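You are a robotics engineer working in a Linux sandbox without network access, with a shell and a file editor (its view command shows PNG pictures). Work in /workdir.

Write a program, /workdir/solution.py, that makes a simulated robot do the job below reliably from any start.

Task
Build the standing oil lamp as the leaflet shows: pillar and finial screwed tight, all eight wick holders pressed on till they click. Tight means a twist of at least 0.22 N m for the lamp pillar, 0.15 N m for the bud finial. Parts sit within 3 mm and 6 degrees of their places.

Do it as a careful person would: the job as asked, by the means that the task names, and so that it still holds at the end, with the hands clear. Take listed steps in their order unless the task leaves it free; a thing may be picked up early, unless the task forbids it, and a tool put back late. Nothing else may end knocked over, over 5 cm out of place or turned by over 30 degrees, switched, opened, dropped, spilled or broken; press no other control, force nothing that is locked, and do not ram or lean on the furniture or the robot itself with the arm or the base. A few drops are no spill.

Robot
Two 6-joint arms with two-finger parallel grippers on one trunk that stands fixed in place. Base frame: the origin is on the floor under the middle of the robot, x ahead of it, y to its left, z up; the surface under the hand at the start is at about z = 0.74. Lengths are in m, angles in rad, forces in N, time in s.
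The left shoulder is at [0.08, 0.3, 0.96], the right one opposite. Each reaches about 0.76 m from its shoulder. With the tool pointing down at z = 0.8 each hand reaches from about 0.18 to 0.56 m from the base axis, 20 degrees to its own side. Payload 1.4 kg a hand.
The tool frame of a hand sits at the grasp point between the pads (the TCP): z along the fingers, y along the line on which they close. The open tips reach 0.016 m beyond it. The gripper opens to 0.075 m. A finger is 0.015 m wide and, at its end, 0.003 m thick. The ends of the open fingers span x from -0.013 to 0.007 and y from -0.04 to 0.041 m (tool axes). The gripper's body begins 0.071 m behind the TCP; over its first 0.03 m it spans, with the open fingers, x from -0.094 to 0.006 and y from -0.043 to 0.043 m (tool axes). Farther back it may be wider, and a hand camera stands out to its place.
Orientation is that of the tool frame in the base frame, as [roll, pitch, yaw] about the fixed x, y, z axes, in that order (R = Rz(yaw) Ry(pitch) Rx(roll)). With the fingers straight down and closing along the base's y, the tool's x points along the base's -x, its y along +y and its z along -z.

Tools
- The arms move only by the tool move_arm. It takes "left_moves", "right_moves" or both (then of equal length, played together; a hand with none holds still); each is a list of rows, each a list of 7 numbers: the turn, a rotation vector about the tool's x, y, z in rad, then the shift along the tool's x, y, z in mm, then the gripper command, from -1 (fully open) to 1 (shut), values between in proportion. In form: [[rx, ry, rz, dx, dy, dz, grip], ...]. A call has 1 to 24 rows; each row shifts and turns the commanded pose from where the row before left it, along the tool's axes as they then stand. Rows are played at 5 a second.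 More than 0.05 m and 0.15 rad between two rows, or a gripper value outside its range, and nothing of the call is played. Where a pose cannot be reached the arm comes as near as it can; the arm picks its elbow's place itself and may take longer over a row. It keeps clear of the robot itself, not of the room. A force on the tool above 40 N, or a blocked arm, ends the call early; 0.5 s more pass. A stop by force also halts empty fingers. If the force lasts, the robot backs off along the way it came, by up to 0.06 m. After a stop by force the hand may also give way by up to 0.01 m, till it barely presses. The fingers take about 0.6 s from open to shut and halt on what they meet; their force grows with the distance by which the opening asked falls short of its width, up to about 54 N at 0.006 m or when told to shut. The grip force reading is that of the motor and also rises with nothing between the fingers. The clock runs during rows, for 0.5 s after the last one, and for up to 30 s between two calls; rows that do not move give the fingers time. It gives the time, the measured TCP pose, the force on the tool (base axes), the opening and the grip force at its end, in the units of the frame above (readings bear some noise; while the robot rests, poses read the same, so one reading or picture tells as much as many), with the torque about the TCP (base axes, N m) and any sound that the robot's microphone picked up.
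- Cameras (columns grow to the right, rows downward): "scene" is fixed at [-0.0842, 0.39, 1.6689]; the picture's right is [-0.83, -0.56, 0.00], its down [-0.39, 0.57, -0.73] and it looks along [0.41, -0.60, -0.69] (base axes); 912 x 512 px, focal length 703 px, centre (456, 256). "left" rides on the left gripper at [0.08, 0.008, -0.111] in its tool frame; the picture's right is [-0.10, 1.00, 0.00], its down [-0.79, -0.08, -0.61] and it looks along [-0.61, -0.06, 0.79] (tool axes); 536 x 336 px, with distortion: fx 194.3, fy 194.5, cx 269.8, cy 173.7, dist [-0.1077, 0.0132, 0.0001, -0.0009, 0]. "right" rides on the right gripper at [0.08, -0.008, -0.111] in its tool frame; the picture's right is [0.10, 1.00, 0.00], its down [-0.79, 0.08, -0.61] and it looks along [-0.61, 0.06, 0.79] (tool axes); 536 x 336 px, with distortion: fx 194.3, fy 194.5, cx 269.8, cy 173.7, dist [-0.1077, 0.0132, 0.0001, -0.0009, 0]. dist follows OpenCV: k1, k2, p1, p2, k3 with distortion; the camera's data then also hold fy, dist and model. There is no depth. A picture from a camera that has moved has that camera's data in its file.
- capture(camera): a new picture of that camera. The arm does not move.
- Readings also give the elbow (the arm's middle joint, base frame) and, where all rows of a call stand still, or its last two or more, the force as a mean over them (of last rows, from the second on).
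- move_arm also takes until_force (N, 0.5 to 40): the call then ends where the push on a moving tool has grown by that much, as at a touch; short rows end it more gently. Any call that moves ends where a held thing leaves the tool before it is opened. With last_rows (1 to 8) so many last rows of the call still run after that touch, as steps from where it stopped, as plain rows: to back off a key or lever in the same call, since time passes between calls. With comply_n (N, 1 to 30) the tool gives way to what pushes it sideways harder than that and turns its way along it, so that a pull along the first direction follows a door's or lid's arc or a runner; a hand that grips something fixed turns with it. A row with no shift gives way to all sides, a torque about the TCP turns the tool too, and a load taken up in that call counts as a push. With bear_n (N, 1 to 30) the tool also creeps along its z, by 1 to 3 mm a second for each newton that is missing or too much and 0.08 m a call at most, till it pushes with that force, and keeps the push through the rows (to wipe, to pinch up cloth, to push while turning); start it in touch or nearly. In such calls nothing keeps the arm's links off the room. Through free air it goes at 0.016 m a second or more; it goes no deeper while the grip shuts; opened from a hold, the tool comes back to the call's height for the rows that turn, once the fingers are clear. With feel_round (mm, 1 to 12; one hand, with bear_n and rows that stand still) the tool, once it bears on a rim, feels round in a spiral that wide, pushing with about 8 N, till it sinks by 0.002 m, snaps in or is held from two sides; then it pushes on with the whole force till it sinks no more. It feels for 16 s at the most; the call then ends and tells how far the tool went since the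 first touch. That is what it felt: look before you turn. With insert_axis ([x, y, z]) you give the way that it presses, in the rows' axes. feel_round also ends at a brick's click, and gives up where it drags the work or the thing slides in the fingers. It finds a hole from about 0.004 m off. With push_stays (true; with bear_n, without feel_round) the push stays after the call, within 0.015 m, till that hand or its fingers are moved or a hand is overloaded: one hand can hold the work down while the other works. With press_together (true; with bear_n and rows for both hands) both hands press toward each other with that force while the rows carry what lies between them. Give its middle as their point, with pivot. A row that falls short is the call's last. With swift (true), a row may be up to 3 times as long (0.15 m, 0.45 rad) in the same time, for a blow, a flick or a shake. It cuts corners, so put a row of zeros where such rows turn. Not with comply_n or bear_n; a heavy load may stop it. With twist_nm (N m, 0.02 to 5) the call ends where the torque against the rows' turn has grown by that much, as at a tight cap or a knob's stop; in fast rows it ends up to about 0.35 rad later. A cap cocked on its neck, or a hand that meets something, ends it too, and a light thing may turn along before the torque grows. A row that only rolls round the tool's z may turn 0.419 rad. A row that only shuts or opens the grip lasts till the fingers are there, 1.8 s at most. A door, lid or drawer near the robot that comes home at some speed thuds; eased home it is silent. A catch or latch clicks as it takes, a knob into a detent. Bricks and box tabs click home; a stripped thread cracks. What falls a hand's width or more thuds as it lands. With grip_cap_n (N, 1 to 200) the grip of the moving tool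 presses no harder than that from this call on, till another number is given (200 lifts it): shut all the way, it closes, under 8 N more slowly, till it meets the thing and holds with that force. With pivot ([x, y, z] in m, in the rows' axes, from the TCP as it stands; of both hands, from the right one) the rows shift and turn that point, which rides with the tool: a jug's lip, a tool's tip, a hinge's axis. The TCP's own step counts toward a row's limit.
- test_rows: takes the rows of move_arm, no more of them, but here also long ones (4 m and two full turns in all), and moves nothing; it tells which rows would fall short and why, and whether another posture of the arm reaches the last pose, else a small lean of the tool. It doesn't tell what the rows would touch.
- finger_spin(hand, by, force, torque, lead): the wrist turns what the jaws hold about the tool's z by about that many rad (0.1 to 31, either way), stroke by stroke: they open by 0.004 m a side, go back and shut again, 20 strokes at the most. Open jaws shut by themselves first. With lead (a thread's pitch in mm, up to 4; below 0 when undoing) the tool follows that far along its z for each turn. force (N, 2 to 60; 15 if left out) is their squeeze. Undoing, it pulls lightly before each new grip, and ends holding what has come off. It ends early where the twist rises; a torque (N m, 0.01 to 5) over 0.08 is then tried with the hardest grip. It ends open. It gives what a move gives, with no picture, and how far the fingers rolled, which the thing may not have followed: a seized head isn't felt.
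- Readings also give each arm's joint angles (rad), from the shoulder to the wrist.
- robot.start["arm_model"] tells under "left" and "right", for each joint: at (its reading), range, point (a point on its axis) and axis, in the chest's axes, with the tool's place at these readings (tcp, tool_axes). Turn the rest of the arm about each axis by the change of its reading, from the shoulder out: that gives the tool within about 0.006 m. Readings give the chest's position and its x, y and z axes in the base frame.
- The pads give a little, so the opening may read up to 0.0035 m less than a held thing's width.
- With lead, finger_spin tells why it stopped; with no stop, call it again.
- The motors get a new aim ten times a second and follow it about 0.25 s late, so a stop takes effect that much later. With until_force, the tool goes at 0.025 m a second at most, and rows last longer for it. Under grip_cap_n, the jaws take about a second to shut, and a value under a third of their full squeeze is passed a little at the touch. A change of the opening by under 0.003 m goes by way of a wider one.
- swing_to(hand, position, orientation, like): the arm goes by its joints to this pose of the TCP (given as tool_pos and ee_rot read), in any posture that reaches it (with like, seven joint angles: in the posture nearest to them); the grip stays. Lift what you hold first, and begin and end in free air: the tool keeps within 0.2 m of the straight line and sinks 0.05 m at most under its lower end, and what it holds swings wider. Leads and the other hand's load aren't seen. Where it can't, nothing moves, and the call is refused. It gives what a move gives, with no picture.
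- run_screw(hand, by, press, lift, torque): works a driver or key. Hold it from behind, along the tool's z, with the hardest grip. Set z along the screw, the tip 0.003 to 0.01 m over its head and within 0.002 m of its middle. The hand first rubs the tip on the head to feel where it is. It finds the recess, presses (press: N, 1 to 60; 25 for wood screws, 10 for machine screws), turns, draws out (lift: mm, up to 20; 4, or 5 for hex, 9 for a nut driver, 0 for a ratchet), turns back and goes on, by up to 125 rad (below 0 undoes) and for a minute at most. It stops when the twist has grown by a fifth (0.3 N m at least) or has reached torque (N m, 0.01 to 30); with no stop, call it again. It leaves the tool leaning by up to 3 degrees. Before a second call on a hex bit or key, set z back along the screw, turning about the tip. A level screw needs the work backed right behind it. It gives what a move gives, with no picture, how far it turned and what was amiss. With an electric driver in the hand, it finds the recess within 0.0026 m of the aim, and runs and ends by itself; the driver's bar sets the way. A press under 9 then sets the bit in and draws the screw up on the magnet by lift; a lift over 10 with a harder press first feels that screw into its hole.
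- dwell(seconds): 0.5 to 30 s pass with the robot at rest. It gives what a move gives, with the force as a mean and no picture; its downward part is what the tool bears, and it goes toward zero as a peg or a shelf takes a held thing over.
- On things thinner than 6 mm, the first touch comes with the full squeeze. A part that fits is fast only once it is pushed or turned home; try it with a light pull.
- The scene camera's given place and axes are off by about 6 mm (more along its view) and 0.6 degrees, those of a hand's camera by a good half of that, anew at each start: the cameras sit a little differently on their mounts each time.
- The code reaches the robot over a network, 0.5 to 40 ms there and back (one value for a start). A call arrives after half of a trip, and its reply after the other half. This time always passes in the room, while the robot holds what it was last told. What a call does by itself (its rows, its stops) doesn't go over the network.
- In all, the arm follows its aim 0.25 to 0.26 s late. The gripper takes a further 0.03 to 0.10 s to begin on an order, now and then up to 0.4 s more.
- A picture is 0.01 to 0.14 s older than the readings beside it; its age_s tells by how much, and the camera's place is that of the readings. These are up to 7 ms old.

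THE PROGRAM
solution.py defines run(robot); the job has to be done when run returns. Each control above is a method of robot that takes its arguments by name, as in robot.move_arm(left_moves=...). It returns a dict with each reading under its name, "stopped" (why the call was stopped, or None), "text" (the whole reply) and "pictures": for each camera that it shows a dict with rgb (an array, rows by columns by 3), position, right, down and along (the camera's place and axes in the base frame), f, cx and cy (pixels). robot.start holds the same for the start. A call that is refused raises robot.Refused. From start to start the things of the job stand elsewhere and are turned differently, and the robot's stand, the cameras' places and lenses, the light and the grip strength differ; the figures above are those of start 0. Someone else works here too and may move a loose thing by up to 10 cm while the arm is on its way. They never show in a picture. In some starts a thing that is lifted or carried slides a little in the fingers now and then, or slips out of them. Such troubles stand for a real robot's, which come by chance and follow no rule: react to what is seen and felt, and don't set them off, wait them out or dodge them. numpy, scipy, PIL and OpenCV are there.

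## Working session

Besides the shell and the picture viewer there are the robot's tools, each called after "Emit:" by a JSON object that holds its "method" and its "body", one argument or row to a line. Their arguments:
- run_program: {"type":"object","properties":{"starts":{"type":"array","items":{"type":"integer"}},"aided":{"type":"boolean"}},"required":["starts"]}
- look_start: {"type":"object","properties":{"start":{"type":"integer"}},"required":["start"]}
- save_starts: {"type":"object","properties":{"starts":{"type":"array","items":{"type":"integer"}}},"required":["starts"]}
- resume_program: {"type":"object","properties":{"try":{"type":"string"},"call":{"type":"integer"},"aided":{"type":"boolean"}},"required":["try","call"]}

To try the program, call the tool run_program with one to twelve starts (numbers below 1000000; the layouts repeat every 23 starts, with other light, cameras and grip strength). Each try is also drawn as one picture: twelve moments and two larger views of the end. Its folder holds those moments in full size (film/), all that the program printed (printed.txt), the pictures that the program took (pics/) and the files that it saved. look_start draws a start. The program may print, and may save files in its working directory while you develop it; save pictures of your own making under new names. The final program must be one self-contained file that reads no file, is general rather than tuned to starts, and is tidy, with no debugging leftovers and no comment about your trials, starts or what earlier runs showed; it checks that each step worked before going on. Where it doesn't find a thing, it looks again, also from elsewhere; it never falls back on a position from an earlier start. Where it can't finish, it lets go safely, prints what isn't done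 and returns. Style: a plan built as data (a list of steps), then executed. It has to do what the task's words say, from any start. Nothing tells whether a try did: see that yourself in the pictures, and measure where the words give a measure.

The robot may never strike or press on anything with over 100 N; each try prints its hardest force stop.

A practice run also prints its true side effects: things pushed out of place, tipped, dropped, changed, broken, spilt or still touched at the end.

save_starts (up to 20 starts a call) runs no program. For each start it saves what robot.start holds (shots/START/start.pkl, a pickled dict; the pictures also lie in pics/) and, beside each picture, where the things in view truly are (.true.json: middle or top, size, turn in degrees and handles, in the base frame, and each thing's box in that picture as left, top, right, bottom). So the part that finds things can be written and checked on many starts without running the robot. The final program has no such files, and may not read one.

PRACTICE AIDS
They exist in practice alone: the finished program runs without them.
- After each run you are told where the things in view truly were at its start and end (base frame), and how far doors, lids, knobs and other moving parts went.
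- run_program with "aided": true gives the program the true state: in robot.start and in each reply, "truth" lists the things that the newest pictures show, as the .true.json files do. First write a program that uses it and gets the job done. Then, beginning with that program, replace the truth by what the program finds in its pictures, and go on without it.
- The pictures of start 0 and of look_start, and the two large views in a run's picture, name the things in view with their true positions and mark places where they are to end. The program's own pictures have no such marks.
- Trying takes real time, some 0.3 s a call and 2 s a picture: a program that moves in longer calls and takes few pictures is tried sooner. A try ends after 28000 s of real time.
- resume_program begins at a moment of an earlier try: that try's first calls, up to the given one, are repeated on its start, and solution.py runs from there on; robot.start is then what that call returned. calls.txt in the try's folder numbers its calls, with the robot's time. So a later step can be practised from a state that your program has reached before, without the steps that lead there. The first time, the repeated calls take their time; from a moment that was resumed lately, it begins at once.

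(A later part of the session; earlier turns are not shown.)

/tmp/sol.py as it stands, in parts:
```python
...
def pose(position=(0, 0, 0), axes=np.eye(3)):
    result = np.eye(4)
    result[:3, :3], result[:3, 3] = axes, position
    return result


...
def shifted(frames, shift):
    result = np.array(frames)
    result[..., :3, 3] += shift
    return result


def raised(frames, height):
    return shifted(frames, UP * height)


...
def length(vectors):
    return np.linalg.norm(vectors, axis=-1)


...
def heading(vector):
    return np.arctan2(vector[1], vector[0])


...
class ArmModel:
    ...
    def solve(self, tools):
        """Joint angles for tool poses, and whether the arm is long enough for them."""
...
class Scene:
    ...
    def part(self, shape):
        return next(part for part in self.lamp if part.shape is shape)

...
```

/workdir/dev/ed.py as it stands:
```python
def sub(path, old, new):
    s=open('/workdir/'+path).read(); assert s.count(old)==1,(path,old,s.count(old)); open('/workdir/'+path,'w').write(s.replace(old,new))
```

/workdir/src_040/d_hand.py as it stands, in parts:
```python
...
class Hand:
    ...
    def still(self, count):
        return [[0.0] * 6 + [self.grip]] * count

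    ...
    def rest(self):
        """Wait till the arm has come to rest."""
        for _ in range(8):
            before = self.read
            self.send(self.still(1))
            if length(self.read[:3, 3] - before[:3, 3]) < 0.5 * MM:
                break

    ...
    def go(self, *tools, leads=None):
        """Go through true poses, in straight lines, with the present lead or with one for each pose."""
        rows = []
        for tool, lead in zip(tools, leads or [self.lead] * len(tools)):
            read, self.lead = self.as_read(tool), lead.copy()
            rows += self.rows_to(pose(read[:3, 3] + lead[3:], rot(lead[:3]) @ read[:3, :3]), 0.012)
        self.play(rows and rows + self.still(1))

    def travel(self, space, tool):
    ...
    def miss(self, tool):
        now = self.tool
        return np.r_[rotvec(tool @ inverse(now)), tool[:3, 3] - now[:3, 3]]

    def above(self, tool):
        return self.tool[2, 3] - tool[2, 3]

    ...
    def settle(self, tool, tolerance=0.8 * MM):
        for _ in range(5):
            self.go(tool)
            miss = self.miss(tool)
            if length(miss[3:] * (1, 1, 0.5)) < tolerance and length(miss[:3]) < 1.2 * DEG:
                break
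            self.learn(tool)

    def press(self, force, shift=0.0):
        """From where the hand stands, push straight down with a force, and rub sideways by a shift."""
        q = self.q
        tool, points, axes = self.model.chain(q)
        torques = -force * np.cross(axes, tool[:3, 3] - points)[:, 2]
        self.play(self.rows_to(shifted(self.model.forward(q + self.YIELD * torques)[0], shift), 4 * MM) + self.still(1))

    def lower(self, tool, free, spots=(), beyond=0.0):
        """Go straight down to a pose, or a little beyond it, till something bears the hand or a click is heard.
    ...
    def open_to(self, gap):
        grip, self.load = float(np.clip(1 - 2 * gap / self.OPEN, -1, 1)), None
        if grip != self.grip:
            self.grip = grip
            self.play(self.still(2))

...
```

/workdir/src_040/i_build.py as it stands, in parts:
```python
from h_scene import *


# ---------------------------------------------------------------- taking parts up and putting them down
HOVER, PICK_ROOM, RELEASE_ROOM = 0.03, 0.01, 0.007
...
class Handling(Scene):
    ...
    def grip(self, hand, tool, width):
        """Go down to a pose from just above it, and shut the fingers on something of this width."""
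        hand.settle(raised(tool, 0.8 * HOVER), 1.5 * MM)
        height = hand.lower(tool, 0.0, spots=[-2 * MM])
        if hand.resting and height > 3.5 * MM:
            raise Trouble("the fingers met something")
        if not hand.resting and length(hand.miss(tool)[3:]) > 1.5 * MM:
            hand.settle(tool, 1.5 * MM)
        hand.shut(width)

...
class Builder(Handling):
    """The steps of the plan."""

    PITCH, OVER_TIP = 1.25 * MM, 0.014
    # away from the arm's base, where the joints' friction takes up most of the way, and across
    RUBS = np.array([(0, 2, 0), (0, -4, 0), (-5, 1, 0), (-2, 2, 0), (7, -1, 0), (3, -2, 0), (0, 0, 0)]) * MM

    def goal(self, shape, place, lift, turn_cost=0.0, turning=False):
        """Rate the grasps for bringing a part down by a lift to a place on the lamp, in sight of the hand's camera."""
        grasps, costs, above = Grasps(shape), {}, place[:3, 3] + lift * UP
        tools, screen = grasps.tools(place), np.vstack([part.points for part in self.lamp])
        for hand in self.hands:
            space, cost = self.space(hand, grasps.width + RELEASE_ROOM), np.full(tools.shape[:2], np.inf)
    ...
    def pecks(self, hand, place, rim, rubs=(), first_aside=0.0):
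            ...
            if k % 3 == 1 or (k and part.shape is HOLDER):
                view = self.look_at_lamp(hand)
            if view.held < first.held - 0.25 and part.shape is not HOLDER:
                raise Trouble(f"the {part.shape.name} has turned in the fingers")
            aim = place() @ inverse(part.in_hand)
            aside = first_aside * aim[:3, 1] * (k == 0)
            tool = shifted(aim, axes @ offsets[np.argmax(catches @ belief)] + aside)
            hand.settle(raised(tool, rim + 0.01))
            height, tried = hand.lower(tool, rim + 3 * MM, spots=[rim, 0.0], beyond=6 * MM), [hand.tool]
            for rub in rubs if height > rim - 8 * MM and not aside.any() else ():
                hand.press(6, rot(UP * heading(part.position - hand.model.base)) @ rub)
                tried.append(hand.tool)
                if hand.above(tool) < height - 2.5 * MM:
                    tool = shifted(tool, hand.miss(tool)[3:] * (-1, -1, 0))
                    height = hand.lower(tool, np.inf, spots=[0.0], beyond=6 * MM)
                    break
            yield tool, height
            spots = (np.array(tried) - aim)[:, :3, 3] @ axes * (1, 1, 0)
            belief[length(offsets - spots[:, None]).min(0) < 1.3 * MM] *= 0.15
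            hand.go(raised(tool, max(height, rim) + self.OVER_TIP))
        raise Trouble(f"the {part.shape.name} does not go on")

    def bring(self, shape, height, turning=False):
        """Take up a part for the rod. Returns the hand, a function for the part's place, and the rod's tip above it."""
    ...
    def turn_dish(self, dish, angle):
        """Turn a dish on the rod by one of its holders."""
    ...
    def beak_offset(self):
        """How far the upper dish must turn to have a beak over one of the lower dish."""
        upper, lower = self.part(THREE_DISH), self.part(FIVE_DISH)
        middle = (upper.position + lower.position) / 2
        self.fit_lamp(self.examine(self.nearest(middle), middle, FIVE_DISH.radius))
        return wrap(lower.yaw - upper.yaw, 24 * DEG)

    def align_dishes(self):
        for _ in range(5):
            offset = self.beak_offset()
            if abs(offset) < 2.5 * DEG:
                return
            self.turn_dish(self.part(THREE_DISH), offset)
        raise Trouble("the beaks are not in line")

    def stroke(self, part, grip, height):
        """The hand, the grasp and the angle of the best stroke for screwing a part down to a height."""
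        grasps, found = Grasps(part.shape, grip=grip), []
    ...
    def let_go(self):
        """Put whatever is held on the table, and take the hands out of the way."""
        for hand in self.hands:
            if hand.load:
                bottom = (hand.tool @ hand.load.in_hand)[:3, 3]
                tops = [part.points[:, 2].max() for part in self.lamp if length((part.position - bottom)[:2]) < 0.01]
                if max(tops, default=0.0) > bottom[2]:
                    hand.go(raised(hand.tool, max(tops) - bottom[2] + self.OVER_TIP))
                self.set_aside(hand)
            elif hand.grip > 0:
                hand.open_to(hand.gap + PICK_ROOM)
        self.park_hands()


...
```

```bash
cd /workdir; grep -n -i "beak\|turn_dish" runs/040_start36/log.txt | cut -c1-200 | head -70; grep -n -i "beak_off\|turn_dish" runs/040_start7/log.txt | cut -c1-200 | head -30; cat src/b_shapes.py | sed -n 60,165p
```

```text
373: 645 1273 ===== 5 slide the five-beaked dish on
388: 659 1296 TROUBLE the five-beaked dish is not where it was
481: 818 1484 ===== 6 press holder 1 on the five-beaked dish
532: 894 1612 ===== 7 press holder 2 on the five-beaked dish
592: 978 1770 ===== 8 press holder 3 on the five-beaked dish
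640:1038 1887 ===== 9 press holder 4 on the five-beaked dish
690:1102 2027 ===== 10 press holder 5 on the five-beaked dish
784:1227 2304 ===== 12 slide the three-beaked dish on
833:1303 2424 ===== 13 press holder 1 on the three-beaked dish
913:1406 2657 ===== 14 press holder 2 on the three-beaked dish
914:1406 2657 turn_dish(three-@[546.3  73.9 940. ]/161 0.8378)
1013:1549 2911 ===== 15 press holder 3 on the three-beaked dish
1100:1677 3200 ===== 16 bring the beaks in line
1108:1684 3208 beak_offset() -> -0.1843 -10.6 deg; truth [('five-', -14.0), ('three', 69.0)]
1109:1684 3208 turn_dish(three-@[548.   72.5 940. ]/-141 -0.1843)
1136:1723 3272 beak_offset() -> -0.07639 -4.4 deg; truth [('five-', -14.0), ('three', 61.0)]
1137:1723 3272 turn_dish(three-@[547.8  72.7 940. ]/-147 -0.07639)
1163:1758 3328 beak_offset() -> -0.116 -6.6 deg; truth [('five-', -14.0), ('three', 64.0)]
1164:1758 3328 turn_dish(three-@[546.6  73.6 940. ]/-145 -0.116)
1191:1796 3385 beak_offset() -> -0.09727 -5.6 deg; truth [('five-', -14.0), ('three', 63.0)]
1192:1796 3385 turn_dish(three-@[546.4  73.1 940. ]/-146 -0.09727)
1218:1832 3436 beak_offset() -> -0.1011 -5.8 deg; truth [('five-', -14.0), ('three', 63.0)]
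1219:1832 3436 turn_dish(three-@[546.8  73.7 940. ]/-146 -0.1011)
1237:1857 3467 TROUBLE the beaks are not in line
1296:1943 3577 beak_offset() -> -0.05531 -3.2 deg; truth [('five-', -14.0), ('three', 61.0)]
1297:1943 3577 turn_dish(three-@[547.   73.8 940. ]/-149 -0.05531)
1324:1978 3631 beak_offset() -> -0.05991 -3.4 deg; truth [('five-', -14.0), ('three', 62.0)]
1325:1978 3631 turn_dish(three-@[547.   73.7 940. ]/-148 -0.05991)
1352:2017 3682 beak_offset() -> -0.04534 -2.6 deg; truth [('five-', -14.0), ('three', 63.0)]
1353:2017 3682 turn_dish(three-@[547.1  73.6 940. ]/-149 -0.04534)
1380:2051 3725 beak_offset() -> -0.08601 -4.9 deg; truth [('five-', -14.0), ('three', 62.0)]
1381:2051 3725 turn_dish(three-@[546.9  74.  940. ]/-147 -0.08601)
1408:2088 3770 beak_offset() -> -0.04892 -2.8 deg; truth [('five-', -14.0), ('three', 62.0)]
1409:2088 3770 turn_dish(three-@[546.7  73.9 940. ]/-149 -0.04892)
1428:2113 3799 TROUBLE the beaks are not in line
1487:2200 3886 beak_offset() -> -0.0507 -2.9 deg; truth [('five-', -14.0), ('three', 60.0)]
1488:2200 3886 turn_dish(three-@[547.3  74.1 940. ]/-149 -0.0507)
1515:2239 3930 beak_offset() -> -0.09629 -5.5 deg; truth [('five-', -14.0), ('three', 63.0)]
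1516:2239 3930 turn_dish(three-@[547.1  73.8 940. ]/-146 -0.09629)
1542:2273 3974 beak_offset() -> -0.05379 -3.1 deg; truth [('five-', -14.0), ('three', 62.0)]
1543:2273 3974 turn_dish(three-@[546.9  73.8 940. ]/-149 -0.05379)
1569:2308 4017 beak_offset() -> -0.01655 -0.9 deg; truth [('five-', -14.0), ('three', 60.0)]
1048:1549 3060 beak_offset() -> -0.1378 -7.9 deg; truth [('five-', -8.0), ('three', -73.0)]
1049:1549 3060 turn_dish(three-@[512.9 182.5 940. ]/-40 -0.1378)
1073:1581 3106 beak_offset() -> -0.08958 -5.1 deg; truth [('five-', -8.0), ('three', -75.0)]
1074:1581 3106 turn_dish(three-@[512.4 182.2 940. ]/-42 -0.08958)
1098:1613 3154 beak_offset() -> -0.07186 -4.1 deg; truth [('five-', -8.0), ('three', -77.0)]
1099:1613 3154 turn_dish(three-@[512.7 182.3 940. ]/-43 -0.07186)
1124:1646 3202 beak_offset() -> -0.05623 -3.2 deg; truth [('five-', -8.0), ('three', -78.0)]
1125:1646 3202 turn_dish(three-@[512.5 182.5 940. ]/-44 -0.05623)
1150:1679 3252 beak_offset() -> -0.04364 -2.5 deg; truth [('five-', -8.0), ('three', -79.0)]
1151:1679 3252 turn_dish(three-@[512.7 182.5 940. ]/-45 -0.04364)
1227:1784 3407 beak_offset() -> -0.02401 -1.4 deg; truth [('five-', -8.0), ('three', -79.0)]
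        """Roughly, from points in the part's frame to the cylinder round it."""
        return np.maximum(length(points[..., :2]) - self.radius, abs(points[..., 2] - self.height / 2) - self.height / 2)

    def outline(self, view, frame):
        """Points of the part (in its own frame) on its outline in a view, and the outward normals in the picture."""
        eye = apply(inverse(frame), view.eye)
        front = np.sum(self.normals * (eye - self.middles), -1) > 0
        k, j = np.nonzero(front[:-1] != front[1:])
        m, n = np.nonzero(front != np.roll(front, -1, 1))
        ends = np.vstack([self.quads[k, j, 2:], self.quads[m, n, 1:3]])
        hidden = np.vstack([self.middles[k + front[k, j], j], self.middles[m, (n + front[m, n]) % front.shape[1]]])
        pixels = view.project(apply(frame, ends))
        middle, run = pixels.mean(1), pixels[:, 1] - pixels[:, 0]
        normals = unit(run[:, ::-1] * (1, -1))
        normals *= np.sign(np.sum(normals * (middle - view.project(apply(frame, hidden))), 1))[:, None]
        keep = view.inside(middle, 5)
        if keep.any():
            corner = middle[keep].min(0) - 4
            mask = self.paint(view, frame, corner, middle[keep].max(0) + 4 - corner, 2, front)
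            keep &= sample(mask, (middle + normals - corner) * 2) < 0.5
        return ends.mean(1)[keep], normals[keep], np.minimum(length(run), 2.0)[keep]

    def paint(self, view, frame, corner, size, zoom=1, front=None):
        """The part's silhouette within a window of the view."""
        if front is None:
            front = np.sum(self.normals * (apply(inverse(frame), view.eye) - self.middles), -1) > 0
        mask = np.zeros(np.ceil(np.asarray(size)[::-1] * zoom).astype(int), np.float32)
        for quad in np.int32((view.project(apply(frame, self.quads[front])) - corner) * zoom * 16):
            cv2.fillConvexPoly(mask, quad, 1.0, shift=4)
        return mask


def dish_profile(rim, rim_height, height):
    """Only a dish's bright lip counts as its outline: the wall below mirrors the table."""
    return [(0, rim_height - 1.6), (rim - 1, rim_height - 1.5), (rim, rim_height - 0.8), (rim - 0.7, rim_height),
            (rim - 9, 3), (12.2, 3), (12.2, height), (0, height)]


FOOT = Shape("foot", [(0, 2), (65.3, 2), (65.3, 7.2), (61.3, 11.6), (56, 14), (42, 21.5), (21.5, 28), (21.5, 32),
                      (3.7, 32), (3.9, 113), (3, 114), (0, 114)], (70, 7.6, 100))
DRIP_PLATE = Shape("drip plate", dish_profile(53.4, 12.1, 24), (15.5, 25.4, 23.5))
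KNOP = Shape("knop", [(0, 0), (12.8, 0), (12.8, 3), (21.5, 14.7), (21.5, 19), (12.8, 27), (12.6, 30), (0, 30)],
             (14, 43, 19))
RING = Shape("ribbed ring", [(0, 0), (14.5, 0), (17.3, 2.7), (17.3, 15), (15, 17.6), (0, 17.6)],
             (12.5, 34.6, 15))
PILLAR = Shape("pillar", [(0, 0), (16, 0), (16, 5), (11.8, 9), (11.8, 33), (17.2, 37), (17.2, 40.2), (2.9, 40.2),
                          (3, 127), (2, 128), (0, 128)], (68, 6, 120))
FIVE_DISH = Shape("five-beaked dish", dish_profile(63.4, 12.1, 24), (15.5, 25.4, 23.5),
                  5, (13.6, 10.9, 0.85, 1.05), (45, 4))
BALUSTER = Shape("baluster", [(0, 0), (12.4, 0), (12.4, 2), (8.5, 6.4), (15.4, 14.5), (15.4, 17.6), (9.2, 28),
                              (12.4, 30), (12.4, 32), (0, 32)], (14, 31, 17.5))
THREE_DISH = Shape("three-beaked dish", dish_profile(45.1, 12.4, 22), (15.5, 25.4, 22),
                   3, (14.1, 15.9, 0.9, 1.35), (26, 4))
FINIAL = Shape("finial", [(0, 0), (13.4, 0), (13.4, 12.5), (7, 15.5), (12, 21), (12.9, 27), (7.1, 38.4), (1, 48),
                          (0, 48)], (25, 26, 27))
HOLDER = Shape("wick holder", [(0, 0), (6.85, 0), (6.85, 16.7), (3.8, 20.2), (1.9, 20.5), (2.8, 24.3), (1.1, 31),
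                               (0, 31)], (13, 13.7, 16))
SHAPES = (FOOT, DRIP_PLATE, KNOP, RING, PILLAR, FIVE_DISH, BALUSTER, THREE_DISH, FINIAL, HOLDER)


class Thing:
    """A part and where it is. While it is held, in_hand is its pose in the tool's frame, and rest is how it stood."""

    def __init__(self, shape, frame):
        self.shape, self.frame, self.in_hand, self.rest = shape, frame, None, None

    @property
    def position(self):
        return self.frame[:3, 3]

    @property
    def middle(self):
        return apply(self.frame, UP * min(self.shape.grip_height, self.shape.height / 2))

    @property
    def points(self):
        return apply(self.frame, self.shape.cloud)

    @property
    def upright(self):
        return self.frame[2, 2] > 0.9

    @property
    def yaw(self):
        return heading(self.frame[:, 0])


def edge_image(view):
    """Colour channels in which the outlines of brass stand out more than its highlights."""
    if not hasattr(view, "edges"):
        red, green, blue = np.moveaxis(np.sqrt(blur(view.rgb, 0.5) + 4), 2, 0)
        view.edges = np.dstack([red - blue, 1.5 * (green - (red + blue) / 2), 0.2 * (red + green + blue) / 3])
    return view.edges


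def find_edges(view, pixels, normals, reach):
    """For outline points, how far out along their normals the edge lies (pixels), and how clear it is."""
    steps = np.arange(-reach - 1, reach + 1.01, 0.5)
    strip = sample(edge_image(view), pixels[:, None] + steps[:, None] * normals[:, None])
    slope = length(strip[:, 2:] - strip[:, :-2])
    left, peak, right = slope[:, :-2], slope[:, 1:-1], slope[:, 2:]
    score = (peak >= left) * (peak > right) * np.minimum(peak, 0.6) * np.exp(-0.7 * (steps[2:-2] / reach) ** 2)
    rows, best = np.arange(len(pixels)), score.argmax(1)
    left, peak, right = left[rows, best], peak[rows, best], right[rows, best]
    offset = steps[2:-2][best] + 0.25 * (left - right) / np.minimum(left + right - 2 * peak, -1e-6)
    return offset, np.clip((peak - 0.06) / 0.25, 0, 1) * (score[rows, best] > 0)
```

```bash
cd /workdir; cat > /tmp/e1.py <<'EOF'
import sys; sys.path.insert(0,'dev')
from ed import sub
sub('src/d_hand.py','''        """Go through true poses, in straight lines, with the present lead or with one for each pose."""
''','''        """Go through true poses, in straight lines, with the present lead or with one for each pose.

        An arm that is nearly straight takes longer to come to rest.
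        """
''')
sub('src/d_hand.py','''        self.play(rows and rows + self.still(1))
''','''        self.play(rows and rows + self.still(5 if self.model.solve(self.aim)[0][2] < 52 * DEG else 1))
''')
sub('src/d_hand.py','''        for _ in range(5):
            self.go(tool)
''','''        for _ in range(7):
            self.go(tool)
''')
sub('src/i_build.py','''        if not hand.resting and length(hand.miss(tool)[3:]) > 1.5 * MM:
            hand.settle(tool, 1.5 * MM)
''','''        tolerance = 1.0 * MM if width < 0.01 else 1.5 * MM
        if not hand.resting and length(hand.miss(tool)[3:]) > tolerance:
            hand.settle(tool, tolerance)
''')
sub('src/i_build.py','''            elif hand.grip > 0:
                hand.open_to(hand.gap + PICK_ROOM)
''','''            elif hand.grip > 0:
                with contextlib.suppress(Trouble):
                    hand.open_to(hand.gap + PICK_ROOM)
''')
sub('src/i_build.py','from h_scene import *\n','from h_scene import *\nimport contextlib\n')
sub('src/i_build.py','''    def align_dishes(self):
        for _ in range(5):
            offset = self.beak_offset()
            if abs(offset) < 2.5 * DEG:
                return
            self.turn_dish(self.part(THREE_DISH), offset)
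''','''    def align_dishes(self):
        """Play in the arm and on the rod takes up a part of each turn. How much is learnt from what is left over."""
        play, way = 3.5 * DEG, 0.0
        for tolerance in np.linspace(2.5, 4, 8) * DEG:
            offset = self.beak_offset()
            if abs(offset) < tolerance:
                return
            play, way = np.clip(play + 0.5 * offset * way, 0, 9 * DEG), np.sign(offset)
            self.turn_dish(self.part(THREE_DISH), offset + way * play)
''')
sub('src/i_build.py','''            height, tried = hand.lower(tool, rim + 3 * MM, spots=[rim, 0.0], beyond=6 * MM), [hand.tool]
            for rub in rubs if height > rim - 8 * MM and not aside.any() else ():
                hand.press(6, rot(UP * heading(part.position - hand.model.base)) @ rub)
                tried.append(hand.tool)
                if hand.above(tool) < height - 2.5 * MM:
                    tool = shifted(tool, hand.miss(tool)[3:] * (-1, -1, 0))
                    height = hand.lower(tool, np.inf, spots=[0.0], beyond=6 * MM)
                    break
            yield tool, height
''','''            height, tried = hand.lower(tool, rim + 3 * MM, spots=[rim, 0.0], beyond=6 * MM), [hand.tool]
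            for rub in rubs if height > rim - 8 * MM and not aside.any() else ():
                hand.press(6, rot(UP * heading(part.position - hand.model.base)) @ rub)
                tried.append(hand.tool)
                if length(hand.miss(aim)[3:5]) > self.ASTRAY:
                    break
                if hand.above(tool) < height - 2.5 * MM:
                    tool = shifted(tool, hand.miss(tool)[3:] * (-1, -1, 0))
                    height = hand.lower(tool, np.inf, spots=[0.0], beyond=6 * MM)
                    break
            if length(hand.miss(shifted(aim, aside))[3:5]) < self.ASTRAY:
                yield tool, height
            else:
                hand.go(raised(hand.tool, rim + self.OVER_TIP - hand.above(tool)))
''')
sub('src/i_build.py','''    PITCH, OVER_TIP = 1.25 * MM, 0.014
''','''    # ASTRAY: so far from the rod's axis, a part that sinks has slid off the tip
    PITCH, OVER_TIP, ASTRAY = 1.25 * MM, 0.014, 0.01
''')
EOF
python3 /tmp/e1.py; grep -n "pecks\|settle(\|press(\|lower(" runs/040_start36/log.txt | tail -30 | cut -c1-200; cat /tmp/pk.py | head -40
```

```text
1420:2106 3789  settle(T[518.6  55.6 962.8]/t50 0.0015) -> None miss [ 0.3 -0.3  0.4  0.3  1.2  1.3]
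1490:2205 3897   settle(T[500.7  43.6 999.7]/t50 0.002) -> None miss [-0.1 -0.3 -0.1  0.5 -0.5 -0.7]
1497:2211 3901  settle(T[517.7  56.6 986.8]/t50 0.0015) -> None miss [-0.2  0.2 -0.3 -1.2 -0.4 -1.4]
1498:2218 3904  lower(T[517.7  56.6 962.8]/t50 0) -> 0.002031 miss [ 0.1 -0.1 -0.3  0.2 -1.2 -2. ] F[-1.3, -1.4, 0.0] 
1499:2220 3906  settle(T[517.7  56.6 962.8]/t50 0.0015) -> None miss [ 0.2 -0.2 -0.3  0.  -0.6  1.2]
1518:2244 3943   settle(T[501.3  42.  999.7]/t50 0.002) -> None miss [ 0.1 -0.6 -0.1  0.9  0.7  3. ]
1525:2248 3946  settle(T[518.5  55.5 986.8]/t50 0.0015) -> None miss [ 0.1 -0.4 -0.2  0.9  0.6  1.2]
1526:2255 3949  lower(T[518.5  55.5 962.8]/t50 0) -> 0.0001871 miss [ 0.1 -0.4  0.  -0.6  0.3 -0.2] F[-0.8, -1.7, -1.5] 
1545:2278 3985   settle(T[500.4  43.2 999.7]/t50 0.002) -> None miss [ 0.3 -0.8 -0.3  0.5  0.4  3.7]
1552:2282 3988  settle(T[518.1  56.1 986.8]/t50 0.0015) -> None miss [ 0.3 -0.4  0.2 -0.2  0.4  0.8]
1553:2289 3991  lower(T[518.1  56.1 962.8]/t50 0) -> -0.0005796 miss [ 0.3 -0.4  0.   0.   0.9  0.6] F[2.7, 1.9, 0.8] 
1583:2319 4029     settle(T[ 622.1 -301.1  816.5]/t50 0.002) -> None miss [ 0.3  0.1 -0.  -1.1 -1.5 -0.9]
1587:2324 4031    settle(T[ 640.1 -305.2  794.8]/t50 0.0015) -> None miss [ 0.  -0.3  0.1 -0.6 -0.7 -0.5]
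1588:2331 4035    lower(T[ 640.1 -305.2  770.8]/t50 0) -> 0.0001656 miss [ 0.1 -0.6  0.1  0.4  0.3 -0.2] F[-4.7, -0.6, 1.6] 
1602:2343 4051   settle(T[ 512.4   45.1 1028.9]/t49 0.002) -> None miss [-0.  -0.2  0.2  0.3 -1.3 -2.1]
1611:2352 4058  settle(T[ 537.5   73.8 1013.7]/t49) -> None miss [-0.3  0.8  0.2 -2.4 -1.9 -4.2]
1612:2360 4067   press(5.1) -> None [ 543.9   75.4 1010.9] F[-6.1, -3.3, -1.2]
1613:2362 4072   press(5.1) -> None [ 543.7   76.3 1010.7] F[-0.9, -1.0, 5.5]
1614:2362 4072  lower(T[537.5  73.8 999.7]/t49 0.006999) -> 0.001087 miss [-0.   0.5  0.2 -2.3 -0.8 -1.1] F[-0.9, -1.0, 5.5] 
1622:2371 4080  settle(T[ 543.8   72.  1013.9]/t49) -> None miss [-0.   0.2  0.2 -0.5  0.3  0.1]
1623:2378 4089   press(4.9) -> None [ 549.5   73.6 1010.8] F[-6.5, -3.7, 1.4]
1624:2381 4093   press(4.9) -> None [ 549.2   76.6 1011.1] F[-2.1, -0.9, 2.3]
1625:2384 4098   press(4.9) -> None [ 550.8   75.4 1010.6] F[0.3, 0.5, 5.7]
1626:2384 4098  lower(T[543.8  72.  999.9]/t49 0.006999) -> 0.000655 miss [-0.7  1.   0.1 -2.9 -0.8 -0.7] F[0.3, 0.5, 5.7] 
1627:2385 4101  press(6 [-0.  0.  0.]) -> None [ 551.7   78.9 1010.3] F[1.3, -0.3, 8.2]
1628:2386 4103  press(6 [ 0. -0.  0.]) -> None [ 554.2   77.1 1010.1] F[-5.5, -4.0, 3.6]
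1629:2387 4105  press(6 [-0. -0.  0.]) -> None [ 552.    78.2 1011.2] F[2.5, 0.5, 7.1]
1630:2388 4107  press(6 [-0.  0.  0.]) -> None [ 551.3   79.5 1011. ] F[2.6, -0.4, 7.2]
1631:2389 4109  press(6 [0. 0. 0.]) -> None [ 560.1   83.9 1003.3] F[-2.0, -0.4, -3.5]
1632:2389 4109  lower(T[556.5  81.8 999.9]/t49 inf) -> -0.006515 miss [-1.5  0.4 -0.1  0.   0.   6.5] F[-2.0, -0.4, -3.5] 
import re,sys,glob,numpy as np
np.set_printoptions(precision=1,suppress=True)
def vec(s): return np.array(s.split(),float)
for f in sorted(glob.glob('runs/040_*/log.txt')+glob.glob('runs/031_*/log.txt')):
    txt=open(f).read(); out=[]
    for blk in txt.split('=====')[1:]:
        k=int(blk.split()[0])
        if k not in (1,2,3,4,5,11,12,17): continue
        seg=blk[blk.rfind('approach('):]; seg=seg[:seg.find('check_seat')]
        pecks=len(re.findall(r'lower\(T\[[^\]]*\]/t\d+ 0\.\d+\)',seg)); rubs=len(re.findall(r'press\(6 ',seg))
        t=re.search(r'settle\(T\[[^\]]*\]/t(\d+)\)',seg)
        d=sum(vec(m) for m in re.findall(r'fit foot@.*? d \[([^\]]*)\]',seg))
        out.append('%d:t%s p%d r%d d%.1f'%(k,t[1] if t else '?',pecks,rubs,np.linalg.norm(d)))
    print(f.split('/')[1],' | '.join(out))
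```

```bash
cd /workdir; cat src/a_base.py
```

```text
import cv2
import numpy as np
from scipy import ndimage
from scipy.spatial.transform import Rotation

MM = 1e-3
DEG = np.pi / 180
TABLE_Z = 0.74
UP = np.array([0.0, 0.0, 1.0])


# ---------------------------------------------------------------- geometry

def rot(vector):
    return cv2.Rodrigues(np.asarray(vector, float))[0]


def rotvec(matrix):
    return Rotation.from_matrix(matrix[:3, :3]).as_rotvec()


def pose(position=(0, 0, 0), axes=np.eye(3)):
    result = np.eye(4)
    result[:3, :3], result[:3, 3] = axes, position
    return result


def pose_from_axes(position, x, y, z):
    u, _, v = np.linalg.svd(np.array([x, y, z], float).T)
    return pose(position, u @ v)


def inverse(frame):
    return pose(-frame[:3, :3].T @ frame[:3, 3], frame[:3, :3].T)


def apply(frame, points):
    return np.asarray(points) @ frame[:3, :3].T + frame[:3, 3]


def apply_each(frames, points):
    return points @ np.swapaxes(frames[..., :3, :3], -1, -2) + frames[..., None, :3, 3]


def shifted(frames, shift):
    result = np.array(frames)
    result[..., :3, 3] += shift
    return result


def raised(frames, height):
    return shifted(frames, UP * height)


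def turn_about(point, vector):
    """The motion that turns space about a line through a point."""
    axes = rot(vector)
    return pose(point - axes @ point, axes)


def between(a, b, share):
    axes = a[:3, :3] @ rot(share * rotvec(inverse(a) @ b))
    return pose(a[:3, 3] + share * (b[:3, 3] - a[:3, 3]), axes)


def unit(vectors):
    return vectors / (np.linalg.norm(vectors, axis=-1, keepdims=True) + 1e-12)


def length(vectors):
    return np.linalg.norm(vectors, axis=-1)


def wrap(angle, period=2 * np.pi):
    return (angle + period / 2) % period - period / 2


def heading(vector):
    return np.arctan2(vector[1], vector[0])


def along(angle):
    return np.array([np.cos(angle), np.sin(angle), 0.0])


def turns(axis, angles):
    """Poses turned about the x, y or z axis (0, 1, 2), one for each angle."""
    angles, a, b = np.asarray(angles, float), (axis + 1) % 3, (axis + 2) % 3
    frames = np.tile(np.eye(4), angles.shape + (1, 1))
    frames[..., a, a] = frames[..., b, b] = np.cos(angles)
    frames[..., b, a], frames[..., a, b] = np.sin(angles), -np.sin(angles)
    return frames


def tool_turns(yaw, tilt=0.0, roll=0.0):
    """Fingers down with the gripper's body toward yaw, leaning toward yaw by tilt, rolled about the fingers."""
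    return turns(2, yaw) @ turns(1, np.pi - np.asarray(tilt)) @ turns(2, roll)


def grid(*ranges):
    """All combinations of the ranges' values, one array for each range."""
    return [values.ravel() for values in np.meshgrid(*ranges, indexing="ij")]


def thin(points, cell):
    return points[np.unique(np.floor(points / cell).astype(int), axis=0, return_index=True)[1]]


def segment_distance(points, a, b):
    share = np.clip(np.sum((points - a) * (b - a), -1) / np.sum((b - a) ** 2, -1), 0, 1)
    return length(points - a - share[..., None] * (b - a))


# ---------------------------------------------------------------- the arm as it really stands

class ArmModel:
    """Kinematics of one arm, and the errors between its readings and its true pose."""

    MOVING = [0, 1, 3, 4, 5, 6]
    UPPER, FORE, WRIST, CRANK, ELBOW_BEND = 0.264, 0.2522, 0.074, 0.02, 0.2402
    HAND = np.array([0.044, 0.0, 0.1663])
    # joint zeros (6), camera turn (3), camera shift (3), sag per N m (joints 2 to 5), play (joints 4 and 5),
    # the base's lean (2) and shift (3)
    PRIOR = np.r_[np.zeros(12), np.array([0.05, 0.09, 0.25, 0.5, 0.1, 0.08]) * DEG, np.zeros(5)]
    SPREAD = np.r_[[3 * DEG] * 6, [0.35 * DEG] * 3, [4 * MM] * 3, np.array([0.02, 0.04, 0.15, 0.2, 0.05, 0.05]) * DEG,
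                   [0.5 * DEG] * 2, 8 * MM, 8 * MM, 4 * MM]
    JITTER = np.array([0.08, 0.04, 0.05, 0.08, 0.12, 0.12]) * DEG

    def __init__(self, start, side):
        model, chest = start["arm_model"][side], np.array(start["chest position"])
        self.side, self.mirror = side, 1 if side == "right" else -1
        self.at = np.array(model["at"])[self.MOVING]
        self.limits = np.array(model["range"])[self.MOVING]
        self.points = np.array(model["point"])[self.MOVING] + chest
        self.axes = unit(np.array(model["axis"])[self.MOVING])
        self.home = pose_from_axes(model["tcp"] + chest, *model["tool_axes"])
        self.base = np.r_[self.points[0, :2], self.points[1, 2]]
        self.mount = inverse(self.read(start)) @ camera_pose(start["pictures"][side])
        self.errors = self.PRIOR.copy()

    def read(self, reply):
        axes = Rotation.from_euler("xyz", reply[self.side + "_ee_rot"]).as_matrix()
        return pose(reply[self.side + "_tool_pos"], axes)

    def angles(self, reply):
        return np.array(reply[self.side + "_joint angles"])[self.MOVING]

    def chain(self, q):
        """The tool's pose, and a point and the axis of each joint."""
        frame, points, axes = np.eye(4), [], []
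        for point, axis, angle in zip(self.points, self.axes, q - self.at):
            points.append(apply(frame, point))
            axes.append(frame[:3, :3] @ axis)
            frame = frame @ turn_about(point, axis * angle)
        return frame @ self.home, np.array(points), np.array(axes)

    def solve(self, tools):
        """Joint angles for tool poses, and whether the arm is long enough for them."""
        tools = np.asarray(tools)
        wrist = tools[..., :3, 3] - tools[..., :3, :3] @ self.HAND - self.base
        bearing = np.arctan2(wrist[..., 1], wrist[..., 0])
        c, s = np.cos(bearing)[..., None], np.sin(bearing)[..., None]
        out = c * tools[..., 0, :3] + s * tools[..., 1, :3]
        side = c * tools[..., 1, :3] - s * tools[..., 0, :3]
        pitch = np.arctan2(out[..., 2], tools[..., 2, 2]) % (2 * np.pi)
        u = length(wrist[..., :2]) - self.CRANK - self.WRIST * np.sin(pitch)
        v = wrist[..., 2] - self.WRIST * np.cos(pitch)
        stretch = (u * u + v * v - self.UPPER ** 2 - self.FORE ** 2) / (2 * self.UPPER * self.FORE)
        bend = np.arccos(np.clip(stretch, -1, np.cos(3 * DEG)))
        shoulder = np.arctan2(u, v) - np.arctan2(self.FORE * np.sin(bend), self.UPPER + self.FORE * np.cos(bend))
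        elbow = bend + self.ELBOW_BEND
        q = np.stack([self.mirror * bearing, shoulder, elbow, pitch - shoulder - elbow,
                      np.pi / 2 - self.mirror * np.arcsin(np.clip(side[..., 2], -1, 1)),
                      self.mirror * np.arctan2(side[..., 0], side[..., 1])], -1)
        return q, abs(stretch) < 1

    def postures(self, tools):
        """Joint angles as they would read at true tool poses, and how far they keep from the joints' limits."""
        q, reached = self.solve(inverse(self.stand()) @ tools)
        q = q - self.errors[:6]
        return q, np.where(reached, self.margin(q), -1.0)

    def margin(self, q):
        limits = np.minimum(q - self.limits[:, 0], self.limits[:, 1] - q).min(-1)
        return np.minimum(limits, (q[..., 2] - self.ELBOW_BEND - 2 * DEG) / 2)

    def within(self, q, margin):
        return np.clip(q, self.limits[:, 0] + margin, self.limits[:, 1] - margin)

    def tools(self, q):
        """True tool poses and skeletons for joint angles as read."""
        tools, skeletons = self.forward(q + self.errors[:6])
        return self.stand() @ tools, apply(self.stand(), skeletons)

    def forward(self, q):
        """Tool poses for arrays of joint angles, and the arm's skeleton: shoulder, elbow, wrist, the wrist's motor."""
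        bearing, shoulder, elbow, wrist, swing, roll = np.moveaxis(np.asarray(q)[..., None], -2, 0)
        out = np.concatenate([np.cos(bearing), self.mirror * np.sin(bearing), 0 * bearing], -1)
        side = np.cross(UP, out)

        def way(pitch):
            return np.sin(pitch) * out + np.cos(pitch) * UP

        pitch = shoulder + elbow + wrist
        first = self.base + self.CRANK * out
        second = first + self.UPPER * way(shoulder)
        third = second + self.FORE * way(shoulder + elbow - self.ELBOW_BEND)
        centre = third + self.WRIST * way(pitch)
        z = np.sin(swing) * way(pitch) + self.mirror * np.cos(swing) * side
        x, y = way(pitch + np.pi / 2), np.cross(z, way(pitch + np.pi / 2))
        x, y = np.cos(roll) * x + self.mirror * np.sin(roll) * y, np.cos(roll) * y - self.mirror * np.sin(roll) * x
        tools = np.zeros(out.shape[:-1] + (4, 4))
        tools[..., :3, :3], tools[..., 3, 3] = np.stack([x, y, z], -1), 1
        tools[..., :3, 3] = centre + tools[..., :3, :3] @ self.HAND
        return tools, np.stack([first, second, third, centre, centre + 0.06 * way(pitch - np.pi / 2)], -2)

    def error_terms(self, q):
        """How the error figures add up to each joint's error in this posture."""
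        tool, points, axes = self.chain(q)
        wrist = apply(tool, -self.HAND)
        masses = [(1.4, (points[1] + points[2]) / 2), (1.0, (points[2] + points[3]) / 2),
                  (0.45, 0.7 * wrist + 0.3 * points[3]), (0.9, wrist + 0.053 * tool[:3, 2])]
        terms = np.zeros((6, len(self.PRIOR)))
        terms[:, :6] = np.eye(6)
        for j in range(1, 5):
            moment = sum(mass * (centre - points[j]) for mass, centre in masses[j - 1:])
            torque = 9.81 * (axes[j, 1] * moment[0] - axes[j, 0] * moment[1])
            terms[j, 11 + j] = torque
            if j >= 3:
                terms[j, 13 + j] = np.tanh(torque / 0.03)
        return terms

    def stand(self):
        return shifted(turn_about(self.base, np.r_[self.errors[18:20], 0]), self.errors[20:23])

    def correction(self, q, slack=0.0):
        """The motion that takes the pose as read to the true pose."""
        true = self.stand() @ self.chain(q + self.error_terms(q) @ self.errors + slack)[0]
        return true @ inverse(self.chain(q)[0])

    def camera_in_tool(self):
        return self.mount @ pose(self.errors[9:12], rot(self.errors[6:9]))

    def twists(self, q, camera):
        """The camera's twist (turn, then shift at the origin) for each error figure and for each joint."""
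        terms = self.error_terms(q)
        _, points, axes = self.chain(q + terms @ self.errors)
        points, axes = apply(self.stand(), points), axes @ self.stand()[:3, :3].T
        joints = np.vstack([axes.T, np.cross(points, axes).T])
        figures = joints @ terms
        figures[:, 6:9] = np.vstack([camera[:3, :3], np.cross(camera[:3, 3], camera[:3, :3].T).T])
        figures[3:, 9:12] = camera[:3, :3]
        figures[:, 18:20] = np.vstack([np.eye(3), np.cross(self.base, np.eye(3)).T])[:, :2]
        figures[3:, 20:23] = np.eye(3)
        return figures, joints


# ---------------------------------------------------------------- pictures

def camera_pose(picture):
    return pose_from_axes(picture["position"], picture["right"], picture["down"], picture["along"])


def blur(image, sigma):
    return cv2.GaussianBlur(image, (0, 0), sigma)


def grown(mask, pixels):
    """A mask widened by so many pixels, or narrowed if that is negative."""
    disc = cv2.getStructuringElement(cv2.MORPH_ELLIPSE, (2 * abs(pixels) + 1,) * 2)
    return (cv2.dilate if pixels > 0 else cv2.erode)(np.uint8(mask), disc) > 0


def sample(image, pixels, outside=0.0):
    """Bilinear values of an image at an array of pixels."""
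    flat = np.asarray(pixels, np.float32).reshape(-1, 2)
    padded = np.zeros((len(flat) // 512 + 1, 512, 2), np.float32)
    padded.reshape(-1, 2)[:len(flat)] = flat
    values = cv2.remap(image, padded, None, cv2.INTER_LINEAR, borderValue=(outside,) * 4)
    return values.reshape(-1, *image.shape[2:])[:len(flat)].reshape(np.shape(pixels)[:-1] + image.shape[2:])


class View:
    """A picture with its camera's pose. Its pixels are sorted into table, warm (brass, wood) and pale (paper)."""

    def __init__(self, picture, arm=None, reply=None):
        self.rgb = np.asarray(picture["rgb"]).astype(np.float32)
        self.focal = np.array([picture["f"], picture.get("fy", picture["f"])])
        self.centre = np.array([picture["cx"], picture["cy"]], float)
        self.dist = np.array(picture.get("dist", np.zeros(5)), float)
        self.given = self.camera = camera_pose(picture)
        self.arm, self.slack = arm, np.zeros(6)
        if arm:
            self.q, self.gap = arm.angles(reply), reply[arm.side + "_finger_gap"]
            self.place()
        red, green, blue = np.moveaxis(np.log(blur(self.rgb, 0.8) + 6), 2, 0)
        teal = (green - red > 0.15) & (blue - red > 0.1) & (green - blue > -0.12)
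        hue, light = np.median([(blue - red)[teal], green[teal]], 1) if teal.sum() > 200 else (0.35, 4.9)
        self.table = (blue - red > 0.45 * hue) & (green - red > 0.12) & (green - blue > -0.12)
        self.warm = (green - blue > 0.2) & ~self.table
        self.pale = (green > light + 0.2) & ~self.warm & ~self.table

    def place(self):
        """Put the camera where the arm's model says that it was."""
        arm = self.arm
        self.tool = arm.correction(self.q, self.slack) @ self.given @ inverse(arm.mount)
        self.camera = self.tool @ arm.camera_in_tool()

    @property
    def eye(self):
        return self.camera[:3, 3]

    def project(self, points):
        local = (points - self.eye) @ self.camera[:3, :3]
        x, y = np.moveaxis(local[..., :2] / np.maximum(local[..., 2:], 1e-4), -1, 0)
        k1, k2, p1, p2, _ = self.dist
        r2 = np.minimum(x * x + y * y, 6.0)
        scale = 1 + r2 * (k1 + k2 * r2)
        bent = [x * scale + 2 * p1 * x * y + p2 * (r2 + 2 * x * x), y * scale + p1 * (r2 + 2 * y * y) + 2 * p2 * x * y]
        return np.clip(np.stack(bent, -1) * self.focal + self.centre, -9e3, 9e3)

    def region(self, corners):
        """The pixels within a flat polygon in space."""
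        rim = np.linspace(corners, np.roll(corners, -1, 0), 60, axis=1).reshape(-1, 3)
        local = apply(inverse(self.camera), rim)
        local[:, 2] = np.maximum(local[:, 2], length(local[:, :2]) / 2.4)
        mask = np.zeros(self.table.shape, np.uint8)
        return cv2.fillPoly(mask, [np.int32(self.project(apply(self.camera, local)) * 16)], 1, shift=4) > 0

    def inside(self, pixels, border=2):
        rows, columns = self.rgb.shape[:2]
        return np.all((pixels > border) & (pixels < np.array([columns, rows]) - 1 - border), -1)


# ---------------------------------------------------------------- the table's grain as a reference

class TableMap:
    """A mosaic of the table top's grain. Matching pictures by it calibrates the arms and places each picture."""

    CELL, ORIGIN, SHAPE = 1.25 * MM, np.array([-0.05, -1.0]), (800, 1400)
    HALF_PATCH, STRIDE = 18, 24

    def __init__(self):
        self.total = np.zeros(self.SHAPE, np.float32)
        self.weight = np.zeros(self.SHAPE, np.float32)

    @classmethod
    def points(cls, cells):
        xy = cls.ORIGIN + np.asarray(cells) * cls.CELL
        return np.concatenate([xy, np.full(xy.shape[:-1] + (1,), TABLE_Z)], -1)

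    @classmethod
    def grain(cls, view):
        """The view's band-passed table grain seen from straight above, and the weight of each cell."""
        coarse = cls.points(np.moveaxis(np.mgrid[1.5:cls.SHAPE[0]:4, 1.5:cls.SHAPE[1]:4], 0, -1))
        pixels = cv2.resize(view.project(coarse).astype(np.float32), cls.SHAPE[::-1])
        distance = length(coarse - view.eye)
        sharp = np.clip(1.25 - distance ** 1.5 / np.sqrt(view.eye[2] - TABLE_Z) / view.focal[0] / (3.2 * MM), 0, 1)
        clear = cv2.erode(view.table.astype(np.uint8), np.ones((7, 7)), borderValue=0).astype(np.float32)
        weight = (cv2.remap(clear, pixels, None, cv2.INTER_LINEAR) > 0.99) * cv2.resize(
            sharp.astype(np.float32), cls.SHAPE[::-1])
        mask = (weight > 0).astype(np.float32)
        shade = cv2.remap(blur(np.log(view.rgb.sum(2) + 9), 0.5), pixels, None, cv2.INTER_LINEAR) * mask
        fine, broad = (blur(shade, sigma) / (blur(mask, sigma) + 1e-6) for sigma in (1.0, 3.2))
        return np.clip(fine - broad, -0.015, 0.015) * mask, weight

    @classmethod
    def match(cls, first, second, reach):
        """Table points in the first grain picture, the same in the second, and how sure each pair is."""
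        (a, mask_a), (b, mask_b) = [np.float32([image, weight > 0]) for image, weight in (first, second)]
        half, steps = cls.HALF_PATCH, int(np.ceil(reach / cls.CELL)) + 1
        edge = half + steps
        cover = cv2.blur(mask_a * mask_b, (2 * half + 1,) * 2)[edge:-edge:cls.STRIDE, edge:-edge:cls.STRIDE]
        found = []
        for i, j in np.argwhere(cover > 0.4) * cls.STRIDE + edge:
            patch = np.s_[i - half:i + half + 1, j - half:j + half + 1]
            window = np.s_[i - edge:i + edge + 1, j - edge:j + edge + 1]
            cross, own, other, area = (cv2.matchTemplate(big, small, cv2.TM_CCORR) for big, small in (
                (b[window], a[patch]), (mask_b[window], a[patch] ** 2),
                (b[window] ** 2, mask_a[patch]), (mask_b[window], mask_a[patch])))
            score = cross / np.sqrt(np.maximum(own * other, 1e-10)) * (area > 0.25 * a[patch].size)
            sure = score * np.sqrt(np.maximum(area, 0) / a[patch].size)
            u, v = np.unravel_index(sure.argmax(), sure.shape)
            if sure[u, v] < 0.33 or not (0 < u < 2 * steps and 0 < v < 2 * steps):
                continue
            fine = [np.clip((low - high) / (2 * min(low + high - 2 * top, -1e-6)), -1, 1)
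                    for low, top, high in (score[u - 1:u + 2, v], score[u, v - 1:v + 2])]
            middle = np.argwhere(mask_a[patch] * mask_b[patch] > 0).mean(0) + (i - half, j - half)
            found.append([*middle, *(middle + (u - steps, v - steps) + fine), sure[u, v]])
        found = np.array(found).reshape(-1, 5)
        return cls.points(found[:, :2]), cls.points(found[:, 2:4]), found[:, 4]

    @staticmethod
    def ground(view, local):
        """Where rays (as points in the camera's frame) meet the table, and how that moves with the camera's twist."""
        rays = local @ view.camera[:3, :3].T
        points = view.eye + rays * ((TABLE_Z - view.eye[2]) / rays[:, 2:])
        slide = np.zeros((len(rays), 2, 3))
        slide[:, 0, 0] = slide[:, 1, 1] = 1
        slide[:, :, 2] = -rays[:, :2] / rays[:, 2:]
        return points[:, :2], np.concatenate([np.cross(points[:, None], slide), slide], 2)

    def calibrate(self, views, reaches=(0.04, 0.025, 0.01, 0.004, 0.003)):
        """Fit the arms' errors so that all views agree on the grain. Returns how many matches agree."""
        for reach in reaches:
            agreeing = self._adjust(views, self._link(views, reach), reach)
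        self.total[:], self.weight[:] = 0, 0
        for view in views:
            self.add(self.grain(view))
        return agreeing

    def _link(self, views, reach):
        grains = [(np.float16(image), weight > 0) for image, weight in map(self.grain, views)]
        seen, links = [mask[::8, ::8] for _, mask in grains], []
        for i, view in enumerate(views):
            shared = [np.sum(seen[i] & seen[j]) for j in range(i)]
            for j in set(np.argsort(shared)[-4:]) | set(range(max(i - 2, 0), i)):
                a, b, sure = self.match(grains[i], grains[j], reach)
                if len(sure) >= 4:
                    links.append((i, j, apply(inverse(view.camera), a), apply(inverse(views[j].camera), b), sure))
        return links

    def _adjust(self, views, links, reach):
        arms = list({view.arm.side: view.arm for view in views}.values())
        count = len(ArmModel.PRIOR)
        spread = np.r_[np.tile(ArmModel.SPREAD, len(arms)), np.tile(ArmModel.JITTER, len(views))]
        agreeing = 0
        for scale in np.geomspace(reach / 2, max(reach / 16, 0.5 * MM), 10):
            twists = np.zeros((len(views), 6, len(spread)))
            for i, view in enumerate(views):
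                first, own = count * arms.index(view.arm), count * len(arms) + 6 * i
                twists[i, :, first:first + count], twists[i, :, own:own + 6] = view.arm.twists(view.q, view.camera)
            offset = np.concatenate([arm.errors - arm.PRIOR for arm in arms] + [view.slack for view in views])
            normal, pull, agreeing = np.diag(spread ** -2), offset / spread ** 2, 0
            for i, j, a, b, sure in links:
                (here, move_a), (there, move_b) = self.ground(views[i], a), self.ground(views[j], b)
                miss = length(here - there)
                weight = np.repeat(sure ** 2 / (1 + (miss / scale) ** 2) ** 2 / (1.5 * scale) ** 2, 2)
                move, both = np.concatenate([move_a, -move_b], 2).reshape(-1, 12), np.vstack([twists[i], twists[j]])
                normal += both.T @ ((move.T * weight) @ move) @ both
                pull += both.T @ ((move.T * weight) @ (here - there).ravel())
                agreeing += np.sum(miss < MM)
            step = -np.linalg.solve(normal, pull)
            for k, arm in enumerate(arms):
                arm.errors = arm.errors + step[count * k:count * (k + 1)]
            for view, change in zip(views, step[count * len(arms):].reshape(-1, 6)):
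                view.slack = view.slack + change
                view.place()
        return agreeing

    def add(self, grain):
        self.total += grain[0] * grain[1] ** 2
        self.weight += grain[1] ** 2

    def register(self, view):
        """Correct a hand camera's pose by the mosaic, and add the picture to it. True if they matched."""
        mosaic = (self.total / (self.weight + 1e-6), self.weight)
        a, b, sure = self.match(self.grain(view), mosaic, 5 * MM)
        local, spread, miss = apply(inverse(view.camera), a), 1.5 * ArmModel.JITTER, np.zeros(0)
        for scale in np.geomspace(3 * MM, 0.5 * MM, 8) if len(sure) >= 6 else ():
            here, move = self.ground(view, local)
            miss = length(here - b[:, :2])
            weight = np.repeat(sure ** 2 / (1 + (miss / scale) ** 2) ** 2 / scale ** 2, 2)
            move = move.reshape(-1, 6) @ view.arm.twists(view.q, view.camera)[1]
            view.slack = view.slack - np.linalg.solve(
                (move.T * weight) @ move + np.diag(spread ** -2),
                (move.T * weight) @ (here - b[:, :2]).ravel() + view.slack / spread ** 2)
            view.place()
        if np.sum(miss < MM) < 6:
            view.slack = np.zeros(6)
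            view.place()
            return False
        self.add(self.grain(view))
        return True
```

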